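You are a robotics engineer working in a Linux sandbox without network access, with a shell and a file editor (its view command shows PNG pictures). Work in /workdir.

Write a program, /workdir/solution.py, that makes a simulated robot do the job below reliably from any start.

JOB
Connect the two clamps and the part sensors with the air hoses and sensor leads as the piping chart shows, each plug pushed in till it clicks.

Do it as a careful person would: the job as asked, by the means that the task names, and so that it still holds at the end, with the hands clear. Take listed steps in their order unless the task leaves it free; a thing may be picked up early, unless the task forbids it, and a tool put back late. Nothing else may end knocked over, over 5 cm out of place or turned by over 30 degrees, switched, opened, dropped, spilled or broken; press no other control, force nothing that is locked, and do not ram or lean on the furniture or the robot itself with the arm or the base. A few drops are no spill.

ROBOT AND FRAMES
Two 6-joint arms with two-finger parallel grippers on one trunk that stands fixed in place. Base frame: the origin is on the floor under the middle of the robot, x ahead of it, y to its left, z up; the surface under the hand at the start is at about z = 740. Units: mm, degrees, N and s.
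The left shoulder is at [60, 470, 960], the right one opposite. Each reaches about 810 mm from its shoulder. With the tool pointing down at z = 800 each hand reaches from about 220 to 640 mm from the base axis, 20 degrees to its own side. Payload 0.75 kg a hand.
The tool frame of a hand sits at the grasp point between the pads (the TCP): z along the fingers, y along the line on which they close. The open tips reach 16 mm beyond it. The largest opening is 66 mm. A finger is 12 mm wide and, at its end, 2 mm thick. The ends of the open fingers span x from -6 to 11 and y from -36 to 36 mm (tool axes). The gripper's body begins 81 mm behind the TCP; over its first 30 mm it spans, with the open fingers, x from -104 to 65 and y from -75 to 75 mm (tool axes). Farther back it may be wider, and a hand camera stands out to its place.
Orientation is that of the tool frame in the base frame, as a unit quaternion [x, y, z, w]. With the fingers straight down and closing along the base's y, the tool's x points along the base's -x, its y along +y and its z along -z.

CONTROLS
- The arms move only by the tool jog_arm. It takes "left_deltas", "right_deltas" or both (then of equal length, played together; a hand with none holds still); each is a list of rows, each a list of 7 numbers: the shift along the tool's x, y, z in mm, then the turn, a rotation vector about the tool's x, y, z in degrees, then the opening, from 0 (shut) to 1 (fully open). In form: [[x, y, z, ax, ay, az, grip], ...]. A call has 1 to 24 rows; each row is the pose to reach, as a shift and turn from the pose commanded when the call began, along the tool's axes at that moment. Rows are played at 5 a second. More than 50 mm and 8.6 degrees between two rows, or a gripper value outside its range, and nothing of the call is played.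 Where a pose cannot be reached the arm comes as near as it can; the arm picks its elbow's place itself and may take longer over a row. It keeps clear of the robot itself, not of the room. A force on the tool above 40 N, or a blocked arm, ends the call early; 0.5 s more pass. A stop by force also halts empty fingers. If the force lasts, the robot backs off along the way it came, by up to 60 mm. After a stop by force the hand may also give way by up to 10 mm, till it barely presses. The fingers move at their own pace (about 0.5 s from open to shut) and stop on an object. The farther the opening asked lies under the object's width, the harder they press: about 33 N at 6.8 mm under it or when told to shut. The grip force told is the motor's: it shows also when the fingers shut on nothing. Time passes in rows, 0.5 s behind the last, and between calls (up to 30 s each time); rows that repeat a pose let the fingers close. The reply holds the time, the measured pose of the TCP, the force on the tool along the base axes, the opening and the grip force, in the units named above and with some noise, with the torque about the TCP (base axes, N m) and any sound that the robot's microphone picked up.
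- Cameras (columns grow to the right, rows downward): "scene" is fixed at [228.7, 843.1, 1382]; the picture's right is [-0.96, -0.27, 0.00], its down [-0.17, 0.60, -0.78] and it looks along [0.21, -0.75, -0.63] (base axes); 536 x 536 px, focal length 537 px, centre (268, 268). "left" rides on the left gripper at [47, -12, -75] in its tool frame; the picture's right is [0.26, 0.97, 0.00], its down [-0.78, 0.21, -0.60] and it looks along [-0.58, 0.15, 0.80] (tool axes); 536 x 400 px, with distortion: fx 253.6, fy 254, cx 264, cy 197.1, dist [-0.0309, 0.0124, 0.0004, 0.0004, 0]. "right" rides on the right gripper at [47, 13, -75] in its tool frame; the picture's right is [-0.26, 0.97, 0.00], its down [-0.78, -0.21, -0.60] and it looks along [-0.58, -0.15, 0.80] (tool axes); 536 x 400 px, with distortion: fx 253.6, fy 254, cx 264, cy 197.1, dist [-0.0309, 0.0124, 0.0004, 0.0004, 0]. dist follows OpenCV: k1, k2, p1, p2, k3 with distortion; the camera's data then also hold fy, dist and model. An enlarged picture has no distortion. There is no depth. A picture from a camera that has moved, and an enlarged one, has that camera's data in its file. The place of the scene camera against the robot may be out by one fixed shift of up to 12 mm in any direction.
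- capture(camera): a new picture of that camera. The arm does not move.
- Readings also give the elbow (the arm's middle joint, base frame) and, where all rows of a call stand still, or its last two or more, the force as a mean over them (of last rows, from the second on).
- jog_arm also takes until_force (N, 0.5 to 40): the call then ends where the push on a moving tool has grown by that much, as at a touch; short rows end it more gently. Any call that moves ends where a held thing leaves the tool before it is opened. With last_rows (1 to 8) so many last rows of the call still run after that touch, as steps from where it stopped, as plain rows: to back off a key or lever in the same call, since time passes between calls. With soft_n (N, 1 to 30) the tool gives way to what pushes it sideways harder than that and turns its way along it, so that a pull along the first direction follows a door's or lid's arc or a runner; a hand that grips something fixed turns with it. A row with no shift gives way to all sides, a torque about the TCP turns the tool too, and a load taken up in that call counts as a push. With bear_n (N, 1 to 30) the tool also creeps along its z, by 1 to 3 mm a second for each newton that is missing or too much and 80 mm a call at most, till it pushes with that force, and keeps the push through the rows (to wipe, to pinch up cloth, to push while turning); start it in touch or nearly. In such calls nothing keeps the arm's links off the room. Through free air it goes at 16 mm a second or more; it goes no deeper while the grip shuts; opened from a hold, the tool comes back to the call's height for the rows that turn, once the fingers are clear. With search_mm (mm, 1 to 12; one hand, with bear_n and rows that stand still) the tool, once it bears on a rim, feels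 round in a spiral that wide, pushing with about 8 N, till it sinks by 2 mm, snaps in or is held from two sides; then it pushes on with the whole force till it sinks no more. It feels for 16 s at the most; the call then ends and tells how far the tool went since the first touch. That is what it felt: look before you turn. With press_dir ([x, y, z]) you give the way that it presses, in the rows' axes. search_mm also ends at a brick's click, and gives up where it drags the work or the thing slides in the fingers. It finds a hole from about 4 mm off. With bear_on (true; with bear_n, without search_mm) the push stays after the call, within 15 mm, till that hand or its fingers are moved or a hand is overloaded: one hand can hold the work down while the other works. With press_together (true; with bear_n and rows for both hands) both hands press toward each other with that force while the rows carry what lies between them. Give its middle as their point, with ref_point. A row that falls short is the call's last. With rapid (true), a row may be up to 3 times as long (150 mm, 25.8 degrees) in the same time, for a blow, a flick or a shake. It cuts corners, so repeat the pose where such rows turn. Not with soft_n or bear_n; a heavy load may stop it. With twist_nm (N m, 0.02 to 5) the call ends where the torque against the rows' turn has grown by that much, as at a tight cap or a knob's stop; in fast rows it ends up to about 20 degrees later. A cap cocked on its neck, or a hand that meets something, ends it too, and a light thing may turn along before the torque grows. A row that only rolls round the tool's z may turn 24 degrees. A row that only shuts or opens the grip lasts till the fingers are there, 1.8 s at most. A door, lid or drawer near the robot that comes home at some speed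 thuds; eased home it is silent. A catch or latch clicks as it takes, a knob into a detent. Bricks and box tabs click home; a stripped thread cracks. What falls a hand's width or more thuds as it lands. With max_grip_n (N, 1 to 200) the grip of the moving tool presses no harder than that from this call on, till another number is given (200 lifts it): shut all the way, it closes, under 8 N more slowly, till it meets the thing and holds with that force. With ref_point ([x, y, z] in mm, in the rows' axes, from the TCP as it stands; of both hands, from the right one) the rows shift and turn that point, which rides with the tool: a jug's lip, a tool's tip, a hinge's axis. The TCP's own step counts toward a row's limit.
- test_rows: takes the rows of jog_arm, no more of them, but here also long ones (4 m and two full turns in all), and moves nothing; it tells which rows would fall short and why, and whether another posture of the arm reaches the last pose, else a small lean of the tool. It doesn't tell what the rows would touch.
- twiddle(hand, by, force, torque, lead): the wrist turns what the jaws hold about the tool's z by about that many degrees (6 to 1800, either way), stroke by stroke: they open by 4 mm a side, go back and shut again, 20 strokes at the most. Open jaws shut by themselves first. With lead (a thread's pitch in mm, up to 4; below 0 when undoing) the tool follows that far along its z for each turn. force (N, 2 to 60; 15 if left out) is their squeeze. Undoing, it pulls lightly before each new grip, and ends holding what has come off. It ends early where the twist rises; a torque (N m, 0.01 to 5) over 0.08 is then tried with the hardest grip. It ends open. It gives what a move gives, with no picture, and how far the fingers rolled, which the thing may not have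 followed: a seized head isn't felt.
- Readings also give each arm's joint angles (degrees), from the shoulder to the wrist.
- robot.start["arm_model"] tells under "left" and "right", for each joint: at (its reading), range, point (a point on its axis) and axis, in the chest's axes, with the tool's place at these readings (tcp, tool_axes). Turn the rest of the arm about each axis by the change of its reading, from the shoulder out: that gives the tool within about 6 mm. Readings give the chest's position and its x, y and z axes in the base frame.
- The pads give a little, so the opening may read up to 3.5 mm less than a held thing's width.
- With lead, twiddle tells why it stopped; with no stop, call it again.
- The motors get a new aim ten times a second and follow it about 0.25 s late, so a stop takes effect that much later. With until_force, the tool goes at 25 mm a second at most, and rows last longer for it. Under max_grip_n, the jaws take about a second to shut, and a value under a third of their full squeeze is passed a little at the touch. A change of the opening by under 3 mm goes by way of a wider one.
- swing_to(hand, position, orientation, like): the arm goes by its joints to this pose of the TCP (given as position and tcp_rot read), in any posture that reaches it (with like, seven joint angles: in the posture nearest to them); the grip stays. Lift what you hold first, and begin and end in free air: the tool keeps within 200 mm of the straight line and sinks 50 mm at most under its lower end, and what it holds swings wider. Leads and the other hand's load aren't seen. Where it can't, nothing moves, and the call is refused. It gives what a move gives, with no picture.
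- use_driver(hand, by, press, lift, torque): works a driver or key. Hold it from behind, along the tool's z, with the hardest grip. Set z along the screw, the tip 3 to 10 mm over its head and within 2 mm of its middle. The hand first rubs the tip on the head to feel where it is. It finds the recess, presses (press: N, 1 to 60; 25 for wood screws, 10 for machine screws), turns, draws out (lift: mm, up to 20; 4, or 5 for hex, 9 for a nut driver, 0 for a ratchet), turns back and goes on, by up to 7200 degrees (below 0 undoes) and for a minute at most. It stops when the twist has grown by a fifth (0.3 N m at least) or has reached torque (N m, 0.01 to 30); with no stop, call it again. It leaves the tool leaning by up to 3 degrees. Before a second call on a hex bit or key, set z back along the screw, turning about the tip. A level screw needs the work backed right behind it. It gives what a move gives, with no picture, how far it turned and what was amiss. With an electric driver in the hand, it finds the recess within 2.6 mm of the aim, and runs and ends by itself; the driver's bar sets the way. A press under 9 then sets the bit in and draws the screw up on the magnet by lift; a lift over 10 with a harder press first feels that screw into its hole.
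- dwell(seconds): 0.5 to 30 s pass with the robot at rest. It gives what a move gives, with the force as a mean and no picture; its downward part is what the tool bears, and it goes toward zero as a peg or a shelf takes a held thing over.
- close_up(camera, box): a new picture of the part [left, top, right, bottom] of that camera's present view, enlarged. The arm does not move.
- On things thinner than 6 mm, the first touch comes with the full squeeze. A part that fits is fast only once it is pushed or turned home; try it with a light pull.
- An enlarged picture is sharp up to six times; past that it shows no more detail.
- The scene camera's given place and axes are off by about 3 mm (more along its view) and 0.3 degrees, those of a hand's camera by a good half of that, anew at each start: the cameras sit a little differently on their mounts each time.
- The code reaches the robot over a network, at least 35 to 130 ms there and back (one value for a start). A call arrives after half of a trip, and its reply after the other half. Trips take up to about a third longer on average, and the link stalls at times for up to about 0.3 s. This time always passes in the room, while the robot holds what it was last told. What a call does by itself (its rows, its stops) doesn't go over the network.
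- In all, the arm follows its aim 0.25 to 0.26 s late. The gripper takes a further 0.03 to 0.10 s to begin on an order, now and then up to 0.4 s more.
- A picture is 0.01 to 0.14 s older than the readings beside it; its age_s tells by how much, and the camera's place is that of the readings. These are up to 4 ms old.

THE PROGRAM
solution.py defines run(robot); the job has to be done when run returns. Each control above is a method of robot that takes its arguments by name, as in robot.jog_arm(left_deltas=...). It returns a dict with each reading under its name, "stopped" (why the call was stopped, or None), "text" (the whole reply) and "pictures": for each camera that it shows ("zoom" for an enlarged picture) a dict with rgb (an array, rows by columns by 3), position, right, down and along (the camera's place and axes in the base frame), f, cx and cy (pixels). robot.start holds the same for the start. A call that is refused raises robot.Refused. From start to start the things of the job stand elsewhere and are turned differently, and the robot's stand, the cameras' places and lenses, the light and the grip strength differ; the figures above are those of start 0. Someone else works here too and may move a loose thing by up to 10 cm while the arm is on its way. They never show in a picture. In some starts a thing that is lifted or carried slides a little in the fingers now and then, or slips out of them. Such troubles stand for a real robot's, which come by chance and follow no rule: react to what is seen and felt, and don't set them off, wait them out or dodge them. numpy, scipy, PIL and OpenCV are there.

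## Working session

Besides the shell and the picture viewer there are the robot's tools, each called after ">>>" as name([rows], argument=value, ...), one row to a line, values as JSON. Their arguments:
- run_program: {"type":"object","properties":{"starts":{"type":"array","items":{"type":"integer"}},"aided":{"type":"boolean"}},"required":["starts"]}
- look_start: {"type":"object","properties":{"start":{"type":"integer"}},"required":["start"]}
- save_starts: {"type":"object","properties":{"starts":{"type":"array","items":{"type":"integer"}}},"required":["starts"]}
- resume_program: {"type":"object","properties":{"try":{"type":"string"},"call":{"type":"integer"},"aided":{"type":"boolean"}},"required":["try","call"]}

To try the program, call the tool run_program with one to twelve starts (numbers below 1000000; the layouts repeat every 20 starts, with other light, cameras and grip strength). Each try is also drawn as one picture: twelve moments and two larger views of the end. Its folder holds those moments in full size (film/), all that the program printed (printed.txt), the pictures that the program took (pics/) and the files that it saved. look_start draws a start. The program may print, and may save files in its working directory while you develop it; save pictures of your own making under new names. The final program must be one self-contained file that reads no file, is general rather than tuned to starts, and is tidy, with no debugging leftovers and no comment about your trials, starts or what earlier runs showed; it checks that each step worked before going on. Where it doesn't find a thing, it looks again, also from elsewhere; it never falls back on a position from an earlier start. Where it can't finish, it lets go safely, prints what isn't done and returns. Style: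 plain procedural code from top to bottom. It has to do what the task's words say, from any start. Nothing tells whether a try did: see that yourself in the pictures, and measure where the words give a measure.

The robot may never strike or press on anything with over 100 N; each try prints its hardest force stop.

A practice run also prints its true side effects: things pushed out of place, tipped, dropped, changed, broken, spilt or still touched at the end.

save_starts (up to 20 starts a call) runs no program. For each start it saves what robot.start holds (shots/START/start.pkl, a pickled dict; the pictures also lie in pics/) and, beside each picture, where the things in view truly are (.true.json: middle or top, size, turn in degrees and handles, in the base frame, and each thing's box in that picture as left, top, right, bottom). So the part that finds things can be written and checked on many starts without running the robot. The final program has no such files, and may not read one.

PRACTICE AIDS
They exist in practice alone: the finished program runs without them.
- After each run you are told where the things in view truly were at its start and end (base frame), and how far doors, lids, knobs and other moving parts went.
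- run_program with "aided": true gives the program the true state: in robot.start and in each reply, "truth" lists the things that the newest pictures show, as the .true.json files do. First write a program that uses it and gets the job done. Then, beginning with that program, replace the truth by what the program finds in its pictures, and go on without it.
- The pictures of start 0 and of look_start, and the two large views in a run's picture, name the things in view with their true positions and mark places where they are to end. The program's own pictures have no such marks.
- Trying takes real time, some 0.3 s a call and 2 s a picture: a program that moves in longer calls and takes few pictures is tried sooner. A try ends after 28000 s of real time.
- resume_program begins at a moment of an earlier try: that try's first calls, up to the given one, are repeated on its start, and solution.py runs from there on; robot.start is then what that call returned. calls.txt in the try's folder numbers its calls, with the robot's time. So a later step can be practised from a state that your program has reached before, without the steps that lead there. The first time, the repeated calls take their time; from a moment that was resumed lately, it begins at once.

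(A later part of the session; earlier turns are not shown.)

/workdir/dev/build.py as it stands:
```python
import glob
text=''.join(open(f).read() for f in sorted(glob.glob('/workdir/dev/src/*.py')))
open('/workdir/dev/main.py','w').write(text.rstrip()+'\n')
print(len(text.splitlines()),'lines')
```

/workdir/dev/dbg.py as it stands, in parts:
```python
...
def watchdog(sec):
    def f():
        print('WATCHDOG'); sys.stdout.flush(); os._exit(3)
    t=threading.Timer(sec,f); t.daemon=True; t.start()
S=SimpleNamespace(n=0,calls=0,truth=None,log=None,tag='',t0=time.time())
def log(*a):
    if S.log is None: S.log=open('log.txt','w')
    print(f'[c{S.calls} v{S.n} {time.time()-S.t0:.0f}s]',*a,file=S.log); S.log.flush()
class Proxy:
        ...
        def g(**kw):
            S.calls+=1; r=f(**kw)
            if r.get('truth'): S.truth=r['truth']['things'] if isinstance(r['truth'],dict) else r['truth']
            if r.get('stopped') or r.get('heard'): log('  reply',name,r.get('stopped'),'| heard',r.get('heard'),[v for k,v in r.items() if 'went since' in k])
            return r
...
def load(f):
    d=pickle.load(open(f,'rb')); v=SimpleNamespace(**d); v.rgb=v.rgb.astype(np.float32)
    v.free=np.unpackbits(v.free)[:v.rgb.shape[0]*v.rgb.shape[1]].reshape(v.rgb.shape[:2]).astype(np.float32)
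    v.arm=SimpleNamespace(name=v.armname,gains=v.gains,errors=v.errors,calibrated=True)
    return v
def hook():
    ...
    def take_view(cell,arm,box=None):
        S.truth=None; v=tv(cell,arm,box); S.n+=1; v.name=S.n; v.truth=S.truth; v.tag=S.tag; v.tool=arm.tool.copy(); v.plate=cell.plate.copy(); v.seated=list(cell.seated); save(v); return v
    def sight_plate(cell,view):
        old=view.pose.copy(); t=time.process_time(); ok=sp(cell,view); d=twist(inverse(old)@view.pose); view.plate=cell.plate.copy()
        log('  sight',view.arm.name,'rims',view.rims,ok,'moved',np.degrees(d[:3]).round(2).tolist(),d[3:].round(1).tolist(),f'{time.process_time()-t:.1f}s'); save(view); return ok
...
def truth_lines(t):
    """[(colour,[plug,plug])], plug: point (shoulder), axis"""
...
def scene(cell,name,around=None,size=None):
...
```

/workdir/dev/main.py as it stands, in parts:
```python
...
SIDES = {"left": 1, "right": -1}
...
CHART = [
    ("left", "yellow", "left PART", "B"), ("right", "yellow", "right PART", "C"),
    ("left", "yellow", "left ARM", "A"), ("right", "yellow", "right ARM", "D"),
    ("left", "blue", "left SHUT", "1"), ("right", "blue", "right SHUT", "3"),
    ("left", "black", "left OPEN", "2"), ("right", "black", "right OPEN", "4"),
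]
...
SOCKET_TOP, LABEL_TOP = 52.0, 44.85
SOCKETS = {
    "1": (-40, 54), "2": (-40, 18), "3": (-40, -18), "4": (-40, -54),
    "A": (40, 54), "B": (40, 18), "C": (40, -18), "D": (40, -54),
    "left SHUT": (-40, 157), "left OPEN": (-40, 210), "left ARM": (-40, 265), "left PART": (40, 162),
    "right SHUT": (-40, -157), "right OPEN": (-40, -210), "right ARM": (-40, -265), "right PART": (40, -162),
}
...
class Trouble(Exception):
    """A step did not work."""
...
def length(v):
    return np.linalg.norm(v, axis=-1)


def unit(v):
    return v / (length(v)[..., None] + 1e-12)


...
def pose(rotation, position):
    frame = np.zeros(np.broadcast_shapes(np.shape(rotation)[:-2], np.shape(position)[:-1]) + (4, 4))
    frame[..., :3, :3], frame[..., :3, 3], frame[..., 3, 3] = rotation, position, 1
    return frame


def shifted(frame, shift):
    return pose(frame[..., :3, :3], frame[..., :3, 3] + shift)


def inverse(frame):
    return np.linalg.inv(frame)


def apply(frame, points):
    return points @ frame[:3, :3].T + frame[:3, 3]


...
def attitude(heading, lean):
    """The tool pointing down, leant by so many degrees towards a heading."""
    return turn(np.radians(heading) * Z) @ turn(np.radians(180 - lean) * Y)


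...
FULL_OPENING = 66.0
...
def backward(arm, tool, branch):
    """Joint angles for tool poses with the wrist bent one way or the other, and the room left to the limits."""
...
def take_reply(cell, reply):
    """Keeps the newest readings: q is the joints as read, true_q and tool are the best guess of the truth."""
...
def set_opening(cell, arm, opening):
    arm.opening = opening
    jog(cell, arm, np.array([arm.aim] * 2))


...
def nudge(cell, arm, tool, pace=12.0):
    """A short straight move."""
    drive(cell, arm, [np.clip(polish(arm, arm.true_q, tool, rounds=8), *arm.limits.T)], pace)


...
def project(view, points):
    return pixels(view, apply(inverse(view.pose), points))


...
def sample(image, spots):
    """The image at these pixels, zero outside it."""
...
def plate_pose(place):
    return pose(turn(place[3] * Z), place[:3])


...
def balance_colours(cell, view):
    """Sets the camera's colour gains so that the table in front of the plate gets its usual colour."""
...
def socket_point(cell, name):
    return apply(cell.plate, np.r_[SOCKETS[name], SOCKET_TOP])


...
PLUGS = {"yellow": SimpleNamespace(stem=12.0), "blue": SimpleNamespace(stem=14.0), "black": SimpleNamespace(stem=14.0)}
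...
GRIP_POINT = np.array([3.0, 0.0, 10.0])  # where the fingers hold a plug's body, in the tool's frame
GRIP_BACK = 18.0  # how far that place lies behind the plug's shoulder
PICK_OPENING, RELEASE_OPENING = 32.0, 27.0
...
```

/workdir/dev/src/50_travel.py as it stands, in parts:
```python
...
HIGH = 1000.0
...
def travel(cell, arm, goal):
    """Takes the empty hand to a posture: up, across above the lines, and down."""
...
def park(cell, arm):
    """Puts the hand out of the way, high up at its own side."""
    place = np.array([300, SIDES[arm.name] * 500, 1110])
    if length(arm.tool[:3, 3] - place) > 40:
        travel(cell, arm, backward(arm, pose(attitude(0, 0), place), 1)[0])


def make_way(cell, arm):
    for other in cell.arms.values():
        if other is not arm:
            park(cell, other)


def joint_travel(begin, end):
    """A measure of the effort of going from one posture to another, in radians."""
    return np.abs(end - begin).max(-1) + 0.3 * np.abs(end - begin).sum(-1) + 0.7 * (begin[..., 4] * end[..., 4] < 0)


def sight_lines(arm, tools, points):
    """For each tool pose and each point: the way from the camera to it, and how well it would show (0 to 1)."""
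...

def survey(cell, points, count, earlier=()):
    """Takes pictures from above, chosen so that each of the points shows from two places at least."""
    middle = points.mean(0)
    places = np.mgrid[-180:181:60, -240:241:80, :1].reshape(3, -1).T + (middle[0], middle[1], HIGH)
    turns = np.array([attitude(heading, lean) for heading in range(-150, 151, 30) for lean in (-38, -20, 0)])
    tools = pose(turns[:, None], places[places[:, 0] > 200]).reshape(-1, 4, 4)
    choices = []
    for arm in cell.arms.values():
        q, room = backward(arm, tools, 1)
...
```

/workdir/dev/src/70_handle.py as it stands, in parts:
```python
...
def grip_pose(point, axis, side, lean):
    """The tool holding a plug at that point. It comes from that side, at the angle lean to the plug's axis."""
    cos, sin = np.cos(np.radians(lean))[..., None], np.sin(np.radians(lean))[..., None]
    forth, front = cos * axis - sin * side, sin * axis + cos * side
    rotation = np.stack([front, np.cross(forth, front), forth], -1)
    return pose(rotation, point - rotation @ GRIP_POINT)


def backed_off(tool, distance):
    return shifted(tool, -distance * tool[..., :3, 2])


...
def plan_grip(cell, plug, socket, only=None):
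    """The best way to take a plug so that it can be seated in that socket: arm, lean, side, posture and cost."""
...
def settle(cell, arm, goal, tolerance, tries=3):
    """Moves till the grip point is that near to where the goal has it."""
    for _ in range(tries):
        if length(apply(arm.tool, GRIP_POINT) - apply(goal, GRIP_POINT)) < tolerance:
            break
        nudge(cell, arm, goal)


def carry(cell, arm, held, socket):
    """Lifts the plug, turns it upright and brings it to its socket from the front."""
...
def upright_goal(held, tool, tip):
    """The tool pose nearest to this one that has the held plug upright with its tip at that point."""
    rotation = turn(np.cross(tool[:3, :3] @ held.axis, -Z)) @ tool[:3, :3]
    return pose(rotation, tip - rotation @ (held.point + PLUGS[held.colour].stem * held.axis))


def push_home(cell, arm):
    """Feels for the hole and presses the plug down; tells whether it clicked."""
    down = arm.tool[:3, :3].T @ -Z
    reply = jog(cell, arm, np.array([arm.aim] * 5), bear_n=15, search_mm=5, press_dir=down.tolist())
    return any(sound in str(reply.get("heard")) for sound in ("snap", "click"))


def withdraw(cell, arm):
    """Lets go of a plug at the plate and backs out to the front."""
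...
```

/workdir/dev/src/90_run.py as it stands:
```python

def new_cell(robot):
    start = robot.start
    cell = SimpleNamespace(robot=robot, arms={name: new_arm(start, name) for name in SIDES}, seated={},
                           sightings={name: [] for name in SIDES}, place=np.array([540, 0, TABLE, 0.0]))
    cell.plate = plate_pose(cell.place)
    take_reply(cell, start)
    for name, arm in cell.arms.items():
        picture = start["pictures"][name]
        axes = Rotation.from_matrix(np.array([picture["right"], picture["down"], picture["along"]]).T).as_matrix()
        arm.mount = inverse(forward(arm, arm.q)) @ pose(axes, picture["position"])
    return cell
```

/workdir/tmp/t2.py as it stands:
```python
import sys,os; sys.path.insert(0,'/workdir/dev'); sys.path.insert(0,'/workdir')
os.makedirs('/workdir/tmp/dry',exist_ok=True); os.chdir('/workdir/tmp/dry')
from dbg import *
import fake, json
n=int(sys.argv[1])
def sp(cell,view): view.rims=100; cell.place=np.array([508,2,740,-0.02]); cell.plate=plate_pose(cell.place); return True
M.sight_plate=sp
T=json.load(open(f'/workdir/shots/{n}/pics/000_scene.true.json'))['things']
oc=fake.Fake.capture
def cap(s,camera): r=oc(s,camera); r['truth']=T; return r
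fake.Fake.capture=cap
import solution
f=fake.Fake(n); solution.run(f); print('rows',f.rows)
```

View /workdir/tmp/a.png

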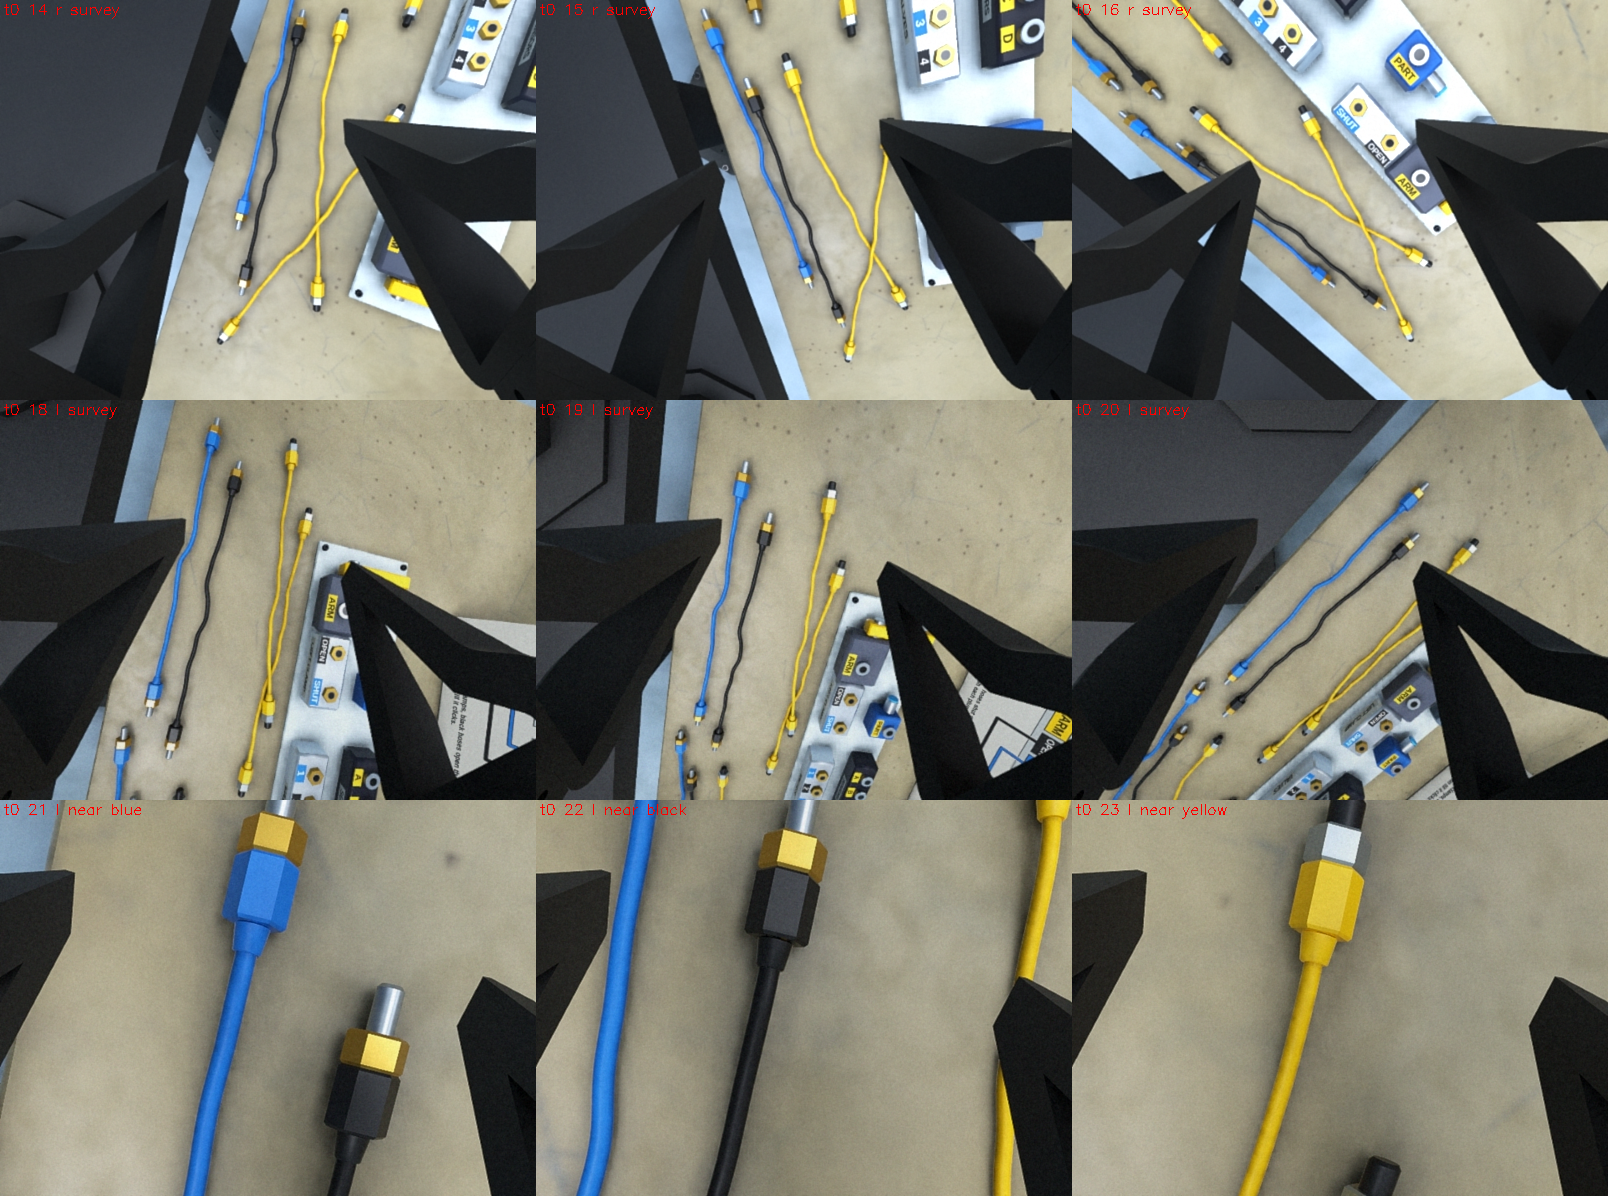

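```bash
cd /workdir/dev; python3 - <<'E'
s=open('src/50_travel.py').read()
a=s.index('def survey(')
s=s[:a]+'''def viewpoints(arm, points, leans):
    """Postures high over the points that the arm can take, with their sight lines."""
    middle = points.mean(0)
    places = np.mgrid[-240:181:60, -320:321:80, :1].reshape(3, -1).T + (middle[0], middle[1], HIGH)
    turns = np.array([attitude(heading, lean) for heading in range(-150, 151, 30) for lean in leans])
    tools = pose(turns[:, None], places[places[:, 0] > 200]).reshape(-1, 4, 4)
    q, room = backward(arm, tools, 1)
    usable = (room > 8) & (q[:, 4] > 0.25)
    return q[usable], *sight_lines(arm, tools[usable], points)


def view_from(cell, arm, q):
    make_way(cell, arm)
    arm.opening = FULL_OPENING
    travel(cell, arm, q)
    return take_view(cell, arm)


def survey(cell, points, count, earlier=()):
    """Takes pictures from above, chosen so that each of the points shows from two places at least."""
    choices = [(arm, *viewpoints(arm, points, (-38, -20, 0))) for arm in cell.arms.values()]
    views = list(earlier)
    for _ in range(count):
        offers = []
        for arm, q, ways, shows in choices:
            worth, cover = shows.copy(), np.zeros(len(points))
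            for view in views:
                seen = sample(view.free, project(view, points)) > 0.9
                parallax = length(np.cross(ways, unit(points - view.pose[:3, 3])))
                worth *= np.where(seen, np.minimum(1, parallax / 0.3), 1)
                cover += seen
            worth = (worth * np.where(cover < 2, 1, 0.3)).mean(1) - 0.03 * joint_travel(arm.true_q, q)
            if len(q):
                offers.append((worth.max() - 0.15 * (bool(views) and views[-1].arm is not arm), arm, q[worth.argmax()]))
        views.append(view_from(cell, *max(offers, key=lambda offer: offer[0])[1:]))
        sight_plate(cell, views[-1])
    return views


def learn_arm(cell, arm):
    """Finds the plate with this arm's camera and learns the arm's errors from views of it in varied postures."""
    labels = np.array([(x - 10, y, LABEL_TOP) for x, y in SOCKETS.values()])
    tried = []
    for _ in range(10):
        q, _, shows = viewpoints(arm, apply(cell.plate, labels), (-38, -15, 10))
        worth = np.minimum(shows.mean(1) / (0.45 if cell.sightings[arm.name] else 1), 1)
        for earlier in tried:
            worth = worth * np.minimum(1, 0.1 + length(q - earlier) / 1.8)
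        tried.append(q[(worth - 0.03 * joint_travel(arm.true_q, q)).argmax()])
        view = view_from(cell, arm, tried[-1])
        if sight_plate(cell, view):
            balance_colours(cell, view)
        if len(cell.sightings[arm.name]) == 5:
            break
    if len(cell.sightings[arm.name]) < 3:
        raise Trouble(f"the {arm.name} camera sees too little of the plate")
    arm.calibrated = True


def close_view(cell, arm, point, size):
    """An enlarged picture of so many mm round a point."""
    seen = apply(inverse(arm.tool @ arm.mount), point)
    half = float(np.clip(arm.focal * size / 2 / seen[2], 45, 200))
    u, v = np.clip(arm.focal * seen[:2] / seen[2] + arm.centre, half, (536 - half, 400 - half))
    return take_view(cell, arm, [float(u - half), float(v - half), float(u + half), float(v + half)])

'''
open('src/50_travel.py','w').write(s)
s=open('src/90_run.py').read()
s=s.replace("    return cell","        arm.focal, arm.centre = picture[\"f\"], np.array([picture[\"cx\"], picture[\"cy\"]])\n    return cell")
open('src/90_run.py','w').write(s)
E
python3 build.py
cat >> dbg.py <<'E'
def dump_state(cell):
    pickle.dump((cell.sightings,cell.place,{n:(a.errors,a.gains) for n,a in cell.arms.items()},cell.seated),open(f'state{S.calls:04d}.pkl','wb'))
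def load_state(cell,f):
    cell.sightings,cell.place,d,cell.seated=pickle.load(open(f,'rb')); cell.plate=plate_pose(cell.place)
    for n,a in cell.arms.items(): a.errors,a.gains=d[n]; a.calibrated=True
    take_reply(cell,cell.reply)
E
cat > /workdir/solution.py <<'E'
import sys; sys.path.insert(0,'/workdir/dev')
from dbg import *
def nearest(t,c,pt):
    ps=[p for cc,l in truth_lines(t) if cc==c for p in l]
    return min(ps,key=lambda p:length(p.point-pt),default=None)
def in_hand(arm,c,t):
    p=nearest(t,c,apply(arm.tool,GRIP_POINT)); I=inverse(arm.tool)
    h=SimpleNamespace(colour=c,point=apply(I,p.point),axis=I[:3,:3]@p.axis)
    log('in hand',h.point,(h.axis*100),'lean',np.degrees(np.arctan2(h.axis[0],h.axis[2])).round(),'width',arm.width,'tilt',p.tilt)
    return h
def connect(cell,p,socket):
    c=p.colour; g=M.plan_grip(cell,p,socket); arm=g.arm
    log('PICK',c,socket,apply(inverse(cell.plate),p.point),'axis',p.axis.round(2).tolist(),'cost',round(g.cost,1),arm.name,g.lean,g.side.round(2).tolist())
    if g.cost>50: raise Trouble('no plan')
    M.make_way(cell,arm); arm.opening=FULL_OPENING; M.travel(cell,arm,g.q)
    S.tag='pre '+c; v=M.close_view(cell,arm,p.point-10*p.axis,80); p=nearest(v.truth,c,p.point)
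    tool=grip_pose(p.point-GRIP_BACK*p.axis,p.axis,unit(g.side-p.axis*(g.side@p.axis)),np.array(g.lean))
    arm.opening=PICK_OPENING; M.nudge(cell,arm,backed_off(tool,22)); M.nudge(cell,arm,tool,8); M.settle(cell,arm,tool,2,2)
    M.set_opening(cell,arm,0.0)
    M.nudge(cell,arm,shifted(arm.tool,40*Z),15)
    S.tag='held '+c; v=M.take_view(cell,arm,[180,50,350,220]); held=in_hand(arm,c,v.truth)
    if not 10<arm.width<19: raise Trouble('missed')
    seat=M.carry(cell,arm,held,socket)
    for attempt in range(3):
        S.tag='hover '+c; v=M.take_view(cell,arm,[134,0,402,200]); held=in_hand(arm,c,v.truth); M.sight_plate(cell,v)
        goal=upright_goal(held,arm.tool,socket_point(cell,socket)+2*Z)
        M.nudge(cell,arm,shifted(goal,6*Z)); M.nudge(cell,arm,goal,6); M.settle(cell,arm,goal,2,1)
        S.tag='low '+c; v=M.take_view(cell,arm,[134,0,402,200]); q=nearest(v.truth,c,socket_point(cell,socket)); log('tip off',q.point+PLUGS[c].stem*q.axis-socket_point(cell,socket),'tilt',q.tilt)
        ok=M.push_home(cell,arm)
        S.tag='in '+c; v=M.take_view(cell,arm,[134,0,402,200]); q=nearest(v.truth,c,socket_point(cell,socket)); log('PUSHED',ok,q.centre-socket_point(cell,socket),q.tilt)
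        if ok: break
        M.nudge(cell,arm,shifted(arm.tool,16*Z))
    else: raise Trouble('no click')
    cell.seated[socket]=c; M.withdraw(cell,arm)
    S.tag='after '+c; M.take_view(cell,arm)
def run(robot):
    watchdog(1800); hook()
    cell=M.new_cell(Proxy(robot))
    for arm in cell.arms.values(): M.learn_arm(cell,arm)
    log('place',cell.place[:3],np.degrees(cell.place[3]))
    for sname,c,dev,mid in CHART:
        side=SIDES[sname]
        for socket in (dev,mid):
          try:
            dump_state(cell)
            pts=apply(cell.plate,np.mgrid[-290:-19:30,0:521:40,8:9].reshape(3,-1).T*[1,side,1])
            S.tag='survey'; views=M.survey(cell,pts,2 if socket==dev else 3)
            scene(cell,socket.replace(' ',''),apply(cell.plate,np.array([-80,side*220,60])),650)
            lines=[l for cc,l in truth_lines(S.truth)+sum([truth_lines(v.truth) for v in views],[]) if cc==c and len(l)==2]
            loc=lambda p: apply(inverse(cell.plate),p.point)*[1,side,1]
            if socket==dev:
                lines=[l for l in lines if all(p.tilt>20 for p in l) and loc(l[0])[1]+loc(l[1])[1]>0]
                l=max(lines,key=lambda l:loc(l[0])[0]+loc(l[1])[0]); p=min(l,key=lambda p:loc(p)[1])
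            else:
                l=[l for l in lines if min(length(p.point-socket_point(cell,dev)) for p in l)<8][0]; p=max(l,key=lambda p:length(p.point-socket_point(cell,dev)))
            connect(cell,p,socket)
          except (Trouble,IndexError,ValueError,AttributeError) as e:
            log('TROUBLE',repr(e)); scene(cell,'trouble')
            for arm in cell.arms.values():
                if arm.opening<20: M.set_opening(cell,arm,30)
            break
    for arm in cell.arms.values(): M.park(cell,arm)
    scene(cell,'end',apply(cell.plate,np.array([0,0,100])),750); print(cell.seated)
E
cd ../tmp; timeout 300 python3 t2.py 0 2>&1 | tail; cut -c1-170 dry/log.txt | grep -v sight | head -50
```

```text
802 lines
Traceback (most recent call last):
  File "/workdir/tmp/t2.py", line 13, in <module>
    f=fake.Fake(n); solution.run(f); print('rows',f.rows)
                    ~~~~~~~~~~~~^^^
  File "/workdir/solution.py", line 39, in run
    for arm in cell.arms.values(): M.learn_arm(cell,arm)
                                   ~~~~~~~~~~~^^^^^^^^^^
  File "/workdir/dev/main.py", line 659, in learn_arm
    raise Trouble(f"the {arm.name} camera sees too little of the plate")
main.Trouble: the left camera sees too little of the plate
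[c1 v0 0s]   drive right [300.0, -500.0, 1110.0] len 369 err [-0.9, -0.1, 3.8] dq [-0.22, -0.47, -0.35, 0.21, 0.15, -0.41] q [-7.0, -22.0, 102.0, 0.0, 99.0, -8.0] F [-0.2
[c2 v0 0s]   drive left [520.0, 80.0, 1000.0] len 185 err [2.6, 0.3, -2.6] dq [0.18, 0.5, -0.34, -0.1, -0.08, -0.43] q [-35.0, 28.0, 70.0, -20.0, 48.0, -147.0] F [-0.4, -
[c4 v1 0s]   drive left [428.0, 82.0, 1000.0] len 95 err [-2.3, -1.3, 0.0] dq [-0.38, -0.03, 0.06, 0.28, 0.14, 0.77] q [-50.0, 33.0, 55.0, 8.0, 87.0, -49.0] F [-0.4, -0.1
[c6 v2 0s]   drive left [488.0, 162.0, 1000.0] len 102 err [2.1, 3.0, -0.0] dq [0.39, 0.03, -0.04, 0.03, 0.05, -0.02] q [-41.0, 40.0, 43.0, 15.0, 100.0, 81.0] F [-0.4, -0
[c8 v3 0s]   drive left [488.0, 82.0, 1000.0] len 83 err [-4.9, -2.6, 6.2] dq [-0.38, -1.06, 0.77, -0.43, -0.34, 0.06] q [-44.0, 36.0, 48.0, 3.0, 81.0, 167.0] F [-0.4, -0
[c10 v4 0s]   drive left [428.0, 162.0, 1000.0] len 99 err [2.9, 2.9, 0.3] dq [0.38, 0.08, -0.16, 0.42, 0.19, -0.7] q [-43.0, 3.0, 106.0, 15.0, 35.0, 157.0] F [-0.4, -0.1
[c13 v5 0s]   drive left [368.0, 162.0, 1000.0] len 63 err [1.2, -2.8, -4.0] dq [0.03, 1.0, -0.64, -0.43, 0.19, -0.04] q [-44.0, 10.0, 90.0, -3.0, 71.0, 17.0] F [-0.4, -0
[c15 v6 0s]   drive left [488.0, 162.0, 1000.0] len 119 err [-0.0, -0.0, -0.1] dq [0.0, -0.02, 0.06, -0.01, -0.05, 0.02] q [-22.0, 37.0, 54.0, -38.0, 94.0, -83.0] F [-0.4
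[c17 v7 0s]   drive left [428.0, 322.0, 1000.0] len 171 err [-2.7, 1.7, 2.8] dq [0.03, -0.99, 0.6, 0.25, -0.15, 0.19] q [-18.0, -13.0, 124.0, -13.0, 32.0, -159.0] F [-0.4
[c19 v8 0s]   drive left [488.0, 82.0, 1000.0] len 250 err [-1.3, -4.2, -6.4] dq [-0.44, 0.92, -0.49, 0.13, 0.03, -0.17] q [-41.0, 38.0, 46.0, -5.0, 82.0, -161.0] F [-0.4
[c22 v9 1s]   drive left [428.0, 162.0, 1000.0] len 103 err [-1.3, 1.2, -2.7] dq [-0.01, 0.05, 0.54, 0.03, 0.08, 0.62] q [-42.0, 38.0, 47.0, 5.0, 110.0, 20.0] F [-0.4, -0
```

```bash
cd /workdir/tmp; sed -i 's/def sp(cell,view): view.rims=100;/def sp(cell,view): view.rims=100; cell.sightings[view.arm.name].append(0);/' t2.py; timeout 300 python3 t2.py 0 2>&1 | tail; cut -c1-170 dry/log.txt | grep -v sight | sed -n 12,40p
```

```text
  File "/workdir/dev/fake.py", line 30, in close_up
    def close_up(s,camera,box): return s.capture(camera)
                                       ~~~~~~~~~^^^^^^^^
  File "/workdir/tmp/t2.py", line 10, in cap
    def cap(s,camera): r=oc(s,camera); r['truth']=T; return r
                         ~~^^^^^^^^^^
  File "/workdir/dev/fake.py", line 28, in capture
    r=s.reply(); p=dict(s.start['pictures'][camera]); a=s.cell.arms[camera]; C=forward(a,s.q[camera])@a.mount
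                                                        ~~~~~~~~~~~^^^^^^^^
KeyError: 'scene'
[c22 v9 1s]   drive right [368.0, -238.0, 1000.0] len 62 err [-1.1, 1.6, 0.0] dq [0.33, 0.0, 0.02, -0.19, -0.05, -0.08] q [41.0, -14.0, 125.0, -12.0, 32.0, -162.0] F [-0.
[c23 v10 1s] place [508.   2. 740.] -1.1459155902616465
[c25 v10 1s]   drive right [300.0, -500.0, 1110.0] len 294 err [3.4, -1.1, -0.9] dq [-0.38, 1.02, -0.66, 0.28, 0.26, 0.81] q [-8.0, -20.0, 101.0, 0.0, 100.0, -6.0] F [-0.
[c26 v10 1s]   drive left [298.0, 265.0, 1000.0] len 260 err [-0.4, -1.2, 0.5] dq [-0.44, 0.0, -0.01, 0.41, -0.0, 0.75] q [-54.0, 11.0, 95.0, 22.0, 105.0, 36.0] F [-0.4, 
[c28 v11 1s]   drive left [358.0, 425.0, 1000.0] len 172 err [-3.0, 2.1, 1.6] dq [0.42, -0.97, 0.62, -0.39, -0.16, 0.04] q [-20.0, -7.0, 111.0, 18.0, 83.0, 66.0] F [-0.4,
```

```bash
cd /workdir/tmp; sed -i "s/^def cap(s,camera): r=oc(s,camera)/def cap(s,camera): r=oc(s,camera) if camera!='scene' else dict(pictures=dict(scene=s.start['pictures']['scene'],zoom=s.start['pictures']['scene']))/" t2.py; timeout 300 python3 t2.py 0 2>&1 | tail; cut -c1-170 dry/log.txt | grep -v sight | sed -n 16,40p; grep -c . dry/log.txt; grep "PICK\|TROUBLE" dry/log.txt
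```

```text
{}
rows 871
[c28 v11 1s]   drive left [358.0, 425.0, 1000.0] len 172 err [-3.0, 2.1, 1.6] dq [0.42, -0.97, 0.62, -0.39, -0.16, 0.04] q [-20.0, -7.0, 111.0, 18.0, 83.0, 66.0] F [-0.4,
[c30 v12 1s] PICK yellow left PART [-115.6    4.7    8. ] axis [-0.05, -1.0, -0.0] cost 2.0 left 56.0 [0.0, -0.0, 1.0]
[c32 v12 1s]   drive left [395.0, 60.0, 792.0] len 424 err [-5.3, -0.3, -9.0] dq [-0.42, 0.98, 0.01, 0.1, 0.0, -0.1] q [-42.0, 39.0, 95.0, -49.0, 35.0, -90.0] F [-0.4, -0
[c34 v13 1s]   drive left [394.0, 47.0, 773.0] len 17 err [3.1, -2.8, 3.2] dq [0.01, 0.0, -0.63, -0.09, -0.01, 0.03] q [-42.0, 42.0, 91.0, -51.0, 34.0, -90.0] F [-0.4, -0
[c35 v13 1s]   drive left [394.0, 35.0, 755.0] len 24 err [-0.0, 0.0, -0.0] dq [0.01, 0.01, -0.03, 0.07, 0.05, -0.07] q [-44.0, 45.0, 89.0, -51.0, 33.0, -90.0] F [-0.4, -
[c37 v13 1s]   drive left [394.0, 35.0, 795.0] len 40 err [-1.4, 1.4, 5.6] dq [-0.02, -1.0, 0.62, 0.43, 0.18, -0.75] q [-44.0, 39.0, 90.0, -46.0, 36.0, -97.0] F [-0.4, -0
[c38 v14 1s] in hand [-6.4 -1.5 58.6] [82.9  0.4 55.9] lean 56.0 width 65.9 tilt 90
[c38 v14 1s] TROUBLE Trouble('missed')
[c41 v14 1s]   drive left [300.0, 500.0, 1110.0] len 565 err [4.1, 1.9, -1.2] dq [0.38, 0.99, -0.59, -0.07, -0.05, 0.82] q [8.0, -20.0, 102.0, -0.0, 99.0, 8.0] F [-0.4, -
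[c42 v14 1s]   drive right [348.0, -415.0, 1000.0] len 146 err [-1.9, 0.1, -2.6] dq [0.41, -0.05, 0.67, -0.35, -0.26, -0.7] q [24.0, -7.0, 112.0, -19.0, 83.0, -64.0] F [-
[c44 v15 1s]   drive right [288.0, -255.0, 1000.0] len 170 err [1.2, 1.7, 2.4] dq [-0.01, 0.06, -0.69, -0.01, 0.28, 0.67] q [56.0, 12.0, 94.0, -21.0, 106.0, -33.0] F [-0.
[c46 v16 1s] TROUBLE ValueError('max() iterable argument is empty')
[c48 v16 1s]   drive right [300.0, -500.0, 1110.0] len 270 err [-2.0, -0.2, 4.2] dq [-0.43, -1.02, 0.02, 0.39, -0.22, -0.02] q [-8.0, -22.0, 102.0, 0.0, 99.0, -7.0] F [-0
[c49 v16 1s]   drive left [298.0, 265.0, 1000.0] len 261 err [-1.4, -1.6, 0.0] dq [-0.41, -0.03, 0.03, 0.01, -0.04, 0.01] q [-54.0, 11.0, 95.0, 22.0, 105.0, 36.0] F [-0.4
[c51 v17 1s]   drive left [358.0, 425.0, 1000.0] len 173 err [-3.0, 2.1, 1.6] dq [0.42, -0.97, 0.62, -0.39, -0.16, 0.04] q [-20.0, -7.0, 111.0, 18.0, 83.0, 66.0] F [-0.4,
[c53 v18 1s] PICK yellow left ARM [-115.6    4.7    8. ] axis [-0.05, -1.0, -0.0] cost 2.1 left 56.0 [0.0, -0.0, 1.0]
[c55 v18 1s]   drive left [395.0, 60.0, 792.0] len 424 err [-5.0, -0.3, -9.0] dq [-0.41, 1.0, -0.05, 0.17, 0.01, -0.24] q [-42.0, 39.0, 95.0, -49.0, 35.0, -91.0] F [-0.4,
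[c57 v19 1s]   drive left [394.0, 47.0, 773.0] len 17 err [3.1, -2.7, 3.2] dq [0.03, 0.0, -0.62, -0.15, 0.02, 0.18] q [-42.0, 42.0, 91.0, -51.0, 34.0, -90.0] F [-0.4, -0.
[c58 v19 1s]   drive left [394.0, 35.0, 755.0] len 24 err [-0.0, -0.1, -0.0] dq [-0.01, -0.01, 0.05, -0.14, -0.07, 0.14] q [-44.0, 45.0, 89.0, -52.0, 33.0, -90.0] F [-0.4
[c60 v19 1s]   drive left [394.0, 35.0, 795.0] len 40 err [-1.4, 1.5, 5.6] dq [-0.01, -0.99, 0.57, 0.54, 0.27, -0.95] q [-44.0, 39.0, 91.0, -46.0, 36.0, -97.0] F [-0.4, -
[c61 v20 1s] in hand [-6.4 -1.5 58.6] [82.9  0.5 55.9] lean 56.0 width 65.9 tilt 90
[c61 v20 1s] TROUBLE Trouble('missed')
[c64 v20 1s]   drive left [300.0, 500.0, 1110.0] len 565 err [4.1, 2.0, -1.1] dq [0.4, 1.0, -0.61, -0.07, -0.03, 0.85] q [8.0, -20.0, 102.0, -0.0, 99.0, 8.0] F [-0.4, -0.
[c65 v20 1s]   drive right [348.0, -415.0, 1000.0] len 151 err [-1.9, 0.1, -7.4] dq [0.48, 0.98, 0.66, -0.45, -0.03, -0.64] q [24.0, -6.0, 112.0, -19.0, 84.0, -64.0] F [-
[c67 v21 2s]   drive right [288.0, -255.0, 1000.0] len 170 err [1.1, 1.7, 2.4] dq [-0.05, 0.04, -0.69, 0.08, 0.26, 0.63] q [56.0, 12.0, 94.0, -21.0, 106.0, -33.0] F [-0.2
102
[c30 v12 1s] PICK yellow left PART [-115.6    4.7    8. ] axis [-0.05, -1.0, -0.0] cost 2.0 left 56.0 [0.0, -0.0, 1.0]
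[c38 v14 1s] TROUBLE Trouble('missed')
[c46 v16 1s] TROUBLE ValueError('max() iterable argument is empty')
[c53 v18 1s] PICK yellow left ARM [-115.6    4.7    8. ] axis [-0.05, -1.0, -0.0] cost 2.1 left 56.0 [0.0, -0.0, 1.0]
[c61 v20 1s] TROUBLE Trouble('missed')
[c69 v22 2s] TROUBLE ValueError('max() iterable argument is empty')
[c76 v24 2s] PICK blue left SHUT [-253.9   93.9    8. ] axis [0.0, -1.0, -0.0] cost 2.7 left 56.0 [0.21, -0.0, 0.98]
[c84 v26 2s] TROUBLE Trouble('missed')
[c92 v28 2s] PICK blue right SHUT [-277.    49.4    8. ] axis [-0.09, 1.0, -0.0] cost 3.8 right 68.0 [0.31, 0.03, 0.95]
[c100 v30 2s] TROUBLE Trouble('missed')
[c108 v32 2s] PICK black left OPEN [-219.4   45.6    8. ] axis [-0.04, -1.0, -0.0] cost 1.8 left 56.0 [-0.1, 0.0, 0.99]
[c116 v34 2s] TROUBLE Trouble('missed')
[c124 v36 3s] TROUBLE ValueError('max() iterable argument is empty')
```

>>> run_program(starts=[0,5,10], aided=true)

```text
start 0: the program ran to its end; ended at 425 s after 209 calls; force stops 3, the hardest at 41 N; side effects: none; picture: runs/012_start0/film.png
truly, at the start (base frame, mm): blue air hose middle [259.0, 287.0, 744.0]; blue hose plug middle [262.0, 462.0, 748.0], turned -80.0 degrees; blue hose plug middle [256.0, 112.0, 748.0], turned -119.0 degrees; black air hose middle [296.0, 238.0, 744.0]; black hose plug middle [302.0, 413.0, 748.0], turned -129.0 degrees; black hose plug middle [290.0, 63.0, 748.0], turned -74.0 degrees; yellow sensor lead middle [387.0, 290.0, 744.0]; yellow sensor plug middle [372.0, 469.0, 748.0], turned -180.0 degrees; yellow sensor plug middle [407.0, 113.0, 748.0], turned -17.0 degrees; yellow sensor lead middle [403.0, 198.0, 744.0]; yellow sensor plug middle [411.0, 377.0, 748.0], turned -109.0 degrees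; yellow sensor plug middle [393.0, 20.0, 748.0], turned -88.0 degrees; blue air hose middle [249.0, -128.0, 744.0]; blue hose plug middle [233.0, 46.0, 748.0], turned -75.0 degrees; blue hose plug middle [265.0, -302.0, 748.0], turned -110.0 degrees; black air hose middle [279.0, -212.0, 744.0]
truly, at the end (base frame, mm): blue air hose middle [259.0, 287.0, 744.0]; blue hose plug middle [262.0, 462.0, 748.0], turned 91.0 degrees; blue hose plug middle [257.0, 112.0, 748.0], turned 110.0 degrees; black air hose middle [536.0, 115.0, 826.0]; black hose plug middle [641.0, 25.0, 749.0], turned 72.0 degrees; black hose plug middle [472.0, 209.0, 803.0], turned -142.0 degrees; yellow sensor lead middle [425.0, 296.0, 748.0]; yellow sensor plug middle [390.0, 470.0, 748.0], turned -55.0 degrees; yellow sensor plug middle [425.0, 119.0, 748.0], turned -96.0 degrees; yellow sensor lead middle [546.0, 236.0, 772.0]; yellow sensor plug middle [381.0, 216.0, 755.0], turned -46.0 degrees; yellow sensor plug middle [676.0, 174.0, 748.0], turned 7.0 degrees; blue air hose middle [436.0, -223.0, 778.0]; blue hose plug middle [558.0, -104.0, 759.0], turned -33.0 degrees; blue hose plug middle [299.0, -324.0, 753.0], turned 113.0 degrees; black air hose middle [275.0, -213.0, 744.0]
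{'left OPEN': 'black'}

start 5: the program ran to its end; ended at 556 s after 250 calls; force stops 4, the hardest at 40 N; side effects: none; picture: runs/012_start5/film.png
truly, at the start (base frame, mm): blue air hose middle [251.0, 210.0, 744.0]; blue hose plug middle [252.0, 385.0, 748.0], turned -79.0 degrees; blue hose plug middle [250.0, 35.0, 748.0], turned -118.0 degrees; black air hose middle [301.0, 236.0, 744.0]; black hose plug middle [303.0, 411.0, 748.0], turned -128.0 degrees; black hose plug middle [299.0, 61.0, 748.0], turned -72.0 degrees; yellow sensor lead middle [353.0, 221.0, 744.0]; yellow sensor plug middle [351.0, 400.0, 748.0], turned -105.0 degrees; yellow sensor plug middle [355.0, 42.0, 748.0], turned -72.0 degrees; yellow sensor lead middle [414.0, 296.0, 744.0]; yellow sensor plug middle [421.0, 118.0, 748.0], turned -101.0 degrees; blue air hose middle [264.0, -226.0, 744.0]; blue hose plug middle [268.0, -51.0, 748.0], turned -80.0 degrees; blue hose plug middle [261.0, -401.0, 748.0], turned -119.0 degrees; black air hose middle [303.0, -222.0, 744.0]; black hose plug middle [303.0, -47.0, 748.0], turned -126.0 degrees
truly, at the end (base frame, mm): blue air hose middle [251.0, 210.0, 744.0]; blue hose plug middle [252.0, 385.0, 748.0], turned -79.0 degrees; blue hose plug middle [250.0, 35.0, 748.0], turned -118.0 degrees; black air hose middle [532.0, 121.0, 775.0]; black hose plug middle [397.0, 214.0, 756.0], turned -85.0 degrees; black hose plug middle [655.0, 10.0, 749.0], turned 28.0 degrees; yellow sensor lead middle [352.0, 221.0, 744.0]; yellow sensor plug middle [352.0, 400.0, 748.0], turned -110.0 degrees; yellow sensor plug middle [355.0, 42.0, 748.0], turned -61.0 degrees; yellow sensor lead middle [501.0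, 191.0, 775.0]; yellow sensor plug middle [659.0, 263.0, 750.0], turned -152.0 degrees; yellow sensor plug middle [353.0, 193.0, 753.0], turned 167.0 degrees; blue air hose middle [566.0, -184.0, 793.0]; blue hose plug middle [473.0, -157.0, 801.0], turned 36.0 degrees; blue hose plug middle [680.0, -121.0, 748.0], turned 146.0 degrees; black air hose middle [306.0, -222.0, 744.0]
{'right SHUT': 'blue'}

start 10: the program ran to its end; ended at 439 s after 212 calls; force stops 1, the hardest at 40 N; side effects: none; picture: runs/012_start10/film.png
truly, at the start (base frame, mm): blue air hose middle [285.0, 162.0, 744.0]; blue hose plug middle [285.0, 337.0, 748.0], turned -79.0 degrees; blue hose plug middle [285.0, -13.0, 748.0], turned -118.0 degrees; black air hose middle [407.0, 251.0, 744.0]; black hose plug middle [403.0, 426.0, 748.0], turned -126.0 degrees; black hose plug middle [411.0, 76.0, 748.0], turned -70.0 degrees; yellow sensor lead middle [381.0, 173.0, 744.0]; yellow sensor plug middle [370.0, 352.0, 748.0], turned -102.0 degrees; yellow sensor plug middle [392.0, -6.0, 748.0], turned -70.0 degrees; yellow sensor lead middle [430.0, 170.0, 744.0]; yellow sensor plug middle [421.0, 349.0, 748.0], turned -103.0 degrees; yellow sensor plug middle [439.0, -9.0, 748.0], turned -70.0 degrees; blue air hose middle [303.0, -294.0, 744.0]; blue hose plug middle [308.0, -119.0, 748.0], turned -81.0 degrees; blue hose plug middle [297.0, -469.0, 748.0], turned -120.0 degrees; black air hose middle [353.0, -272.0, 744.0]
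truly, at the end (base frame, mm): blue air hose middle [482.0, 234.0, 781.0]; blue hose plug middle [354.0, 340.0, 750.0], turned 67.0 degrees; blue hose plug middle [565.0, 92.0, 761.0], turned -174.0 degrees; black air hose middle [466.0, 247.0, 772.0]; black hose plug middle [383.0, 397.0, 748.0], turned -59.0 degrees; black hose plug middle [499.0, 90.0, 792.0], turned -143.0 degrees; yellow sensor lead middle [385.0, 173.0, 744.0]; yellow sensor plug middle [381.0, 352.0, 748.0], turned 96.0 degrees; yellow sensor plug middle [392.0, -6.0, 748.0], turned 78.0 degrees; yellow sensor lead middle [517.0, 328.0, 749.0]; yellow sensor plug middle [643.0, 455.0, 748.0], turned -109.0 degrees; yellow sensor plug middle [418.0, 182.0, 748.0], turned -109.0 degrees; blue air hose middle [309.0, -291.0, 744.0]; blue hose plug middle [297.0, -466.0, 748.0], turned 95.0 degrees; black air hose middle [353.0, -272.0, 744.0]; black hose plug middle [353.0, -97.0, 748.0], turned -126.0 degrees
{}
```

```bash
cd /workdir; grep -v "sight\|drive" runs/012_start0/log.txt | cut -c1-230 | head -70
```

```text
[c24 v10 58s] place [505.5   2.4 739.6] -0.2740197554639294
[c30 v12 69s] PICK yellow left PART [-112.9    6.1    8.2] axis [-0.05, -1.0, -0.0] cost 2.0 left 56.0 [0.0, -0.0, 1.0]
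[c40 v14 91s] in hand [17.4 -6.7 21.6] [82.8 -0.4 56.1] lean 56.0 width 16.3 tilt 89
[c43 v15 109s] in hand [14.6 -1.9 24.3] [85.1  1.4 52.5] lean 58.0 width 16.0 tilt 1
[c47 v16 117s] tip off [ 0.  -1.3  0.2] tilt 2
[c49 v17 150s] PUSHED False [-4.  -4.3 21.2] 7
[c51 v18 154s] in hand [14.9 -0.9 21.5] [92.1  5.7 38.5] lean 67.0 width 16.0 tilt 8
[c54 v19 159s] tip off [-2.1 -0.4  0.3] tilt 3
[c55 v19 183s]   reply jog_arm stopped in row 5 (left hand): it sank and bears again, or is held from two sides; the commanded pose is now the measured one | heard None [[-9.4, -12.0, -8.9]]
[c56 v20 184s] PUSHED False [-11.  -12.3  14.2] 19
[c58 v21 188s] in hand [16.7 -1.8 13.8] [99.8  4.  -3.9] lean 92.0 width 16.0 tilt 20
[c62 v22 201s] tip off [ -1.9 -11.3  -0.7] tilt 4
[c64 v23 230s] PUSHED False [  2.  -17.3  18.2] 3
[c65 v23 232s] TROUBLE Trouble('no click')
[c68 v23 242s]   reply jog_arm None | heard thud, thud []
[c74 v25 250s] TROUBLE ValueError('max() iterable argument is empty')
[c81 v27 261s] PICK yellow left ARM [170.5 162.2   8.6] axis [0.09, -1.0, -0.0] cost 118.9 left 68.0 [-0.96, -0.09, 0.26]
[c81 v27 261s] TROUBLE Trouble('no plan')
[c88 v29 270s] TROUBLE ValueError('max() iterable argument is empty')
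[c95 v31 281s] PICK blue left SHUT [-250.5   98.9    8.7] axis [0.0, -1.0, -0.0] cost 2.6 left 56.0 [0.21, -0.0, 0.98]
[c102 v32 293s]   reply jog_arm stopped in row 3 (left hand): the force on the tool passed its limit at 41 N (the readings are from after the stop); the commanded pose is now the measured one | heard None []
[c102 v32 293s] TROUBLE Trouble('the left arm was stopped: stopped in row 3 (left hand): the force on the tool passed its limit at 41 N (the readings are from after the stop); the commanded pose is now the measured one')
[c109 v34 305s] PICK blue right SHUT [-274.3   54.9    8.7] axis [-0.09, 1.0, -0.0] cost 3.9 right 68.0 [0.31, 0.03, 0.95]
[c119 v36 324s] in hand [19.2  6.1 19.2] [93.5 -0.1 35.4] lean 69.0 width 14.4 tilt 90
[c122 v37 339s] in hand [20.   0.2 25.7] [94.7 -1.9 32.1] lean 71.0 width 14.4 tilt 2
[c126 v38 347s] tip off [0.5 0.8 2.7] tilt 2
[c128 v39 377s] PUSHED False [ 3.5  6.8 23.7] 2
[c130 v40 379s] in hand [20.5  0.4 24.9] [95.9 -1.7 28.2] lean 74.0 width 14.4 tilt 1
[c134 v41 387s] tip off [0.5 2.6 3.7] tilt 3
[c136 v42 415s] PUSHED False [ 3.4  9.6 23.7] 5
[c138 v43 418s] in hand [19.5 -0.5 25.5] [94.2 -3.9 33.5] lean 70.0 width 14.4 tilt 4
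[c142 v44 424s] tip off [ 0.3 -0.5  3.6] tilt 2
[c143 v44 449s]   reply jog_arm stopped in row 5 (right hand): it sank and bears again, or is held from two sides; the commanded pose is now the measured one | heard None [[0.1, -3.4, -8.8]]
[c144 v45 450s] PUSHED False [ 3.3 -3.5 15.6] 9
[c145 v45 452s] TROUBLE Trouble('no click')
[c153 v47 466s] PICK black left OPEN [-216.8   49.9    8.6] axis [-0.04, -1.0, -0.0] cost 1.9 left 56.0 [-0.1, 0.0, 0.99]
[c163 v49 484s] in hand [15.1 -6.1 20.5] [83.  -0.3 55.8] lean 56.0 width 16.6 tilt 89
[c166 v50 498s] in hand [11.4 -0.8 24.4] [83.1  1.3 55.6] lean 56.0 width 16.6 tilt 2
[c170 v51 505s] tip off [-1.9 -2.   2. ] tilt 1
[c171 v51 530s]   reply jog_arm stopped in row 5 (left hand): it sank and bears again, or is held from two sides; the commanded pose is now the measured one | heard None [[-12.2, 0.3, -8.8]]
[c172 v52 531s] PUSHED False [-12.8   0.1  16.9] 1
[c174 v53 535s] in hand [11.1 -1.9 21.7] [86.9  1.3 49.4] lean 60.0 width 14.7 tilt 2
[c177 v54 540s] tip off [ 0.1 -1.   2. ] tilt 1
[c178 v54 544s]   reply jog_arm stopped in row 5 (left hand): it sank and bears again, or is held from two sides; the commanded pose is now the measured one | heard snap [[2.6, -0.8, -14.0]]
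[c179 v55 545s] PUSHED True [ 4.1 -2.  10. ] 2
[c190 v59 561s] PICK black 2 [-173.7  416.1   13. ] axis [-0.38, 0.58, -0.72] cost 2.1 left 56.0 [-0.39, 0.61, 0.69]
[c198 v61 572s] in hand [16.8  2.3 19.7] [83.6 -2.6 54.8] lean 57.0 width 14.4 tilt 45
[c201 v62 582s] in hand [ 61.4 185.8  13. ] [86.3 -4.5 50.4] lean 60.0 width 14.4 tilt 1
[c202 v62 588s]   reply jog_arm stopped in row 18 (left hand): the force on the tool passed its limit at 40 N (the readings are from after the stop); the commanded pose is now the measured one | heard None []
[c202 v62 588s] TROUBLE Trouble('the left arm was stopped: stopped in row 18 (left hand): the force on the tool passed its limit at 40 N (the readings are from after the stop); the commanded pose is now the measured one')
[c205 v62 593s]   reply jog_arm stopped in row 5 (left hand): the force on the tool passed its limit at 40 N (the readings are from after the stop); the commanded pose is now the measured one | heard None []
[c205 v62 593s] TROUBLE Trouble('the left arm was stopped: stopped in row 5 (left hand): the force on the tool passed its limit at 40 N (the readings are from after the stop); the commanded pose is now the measured one')
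[c207 v62 601s]   reply jog_arm None | heard thud []
```

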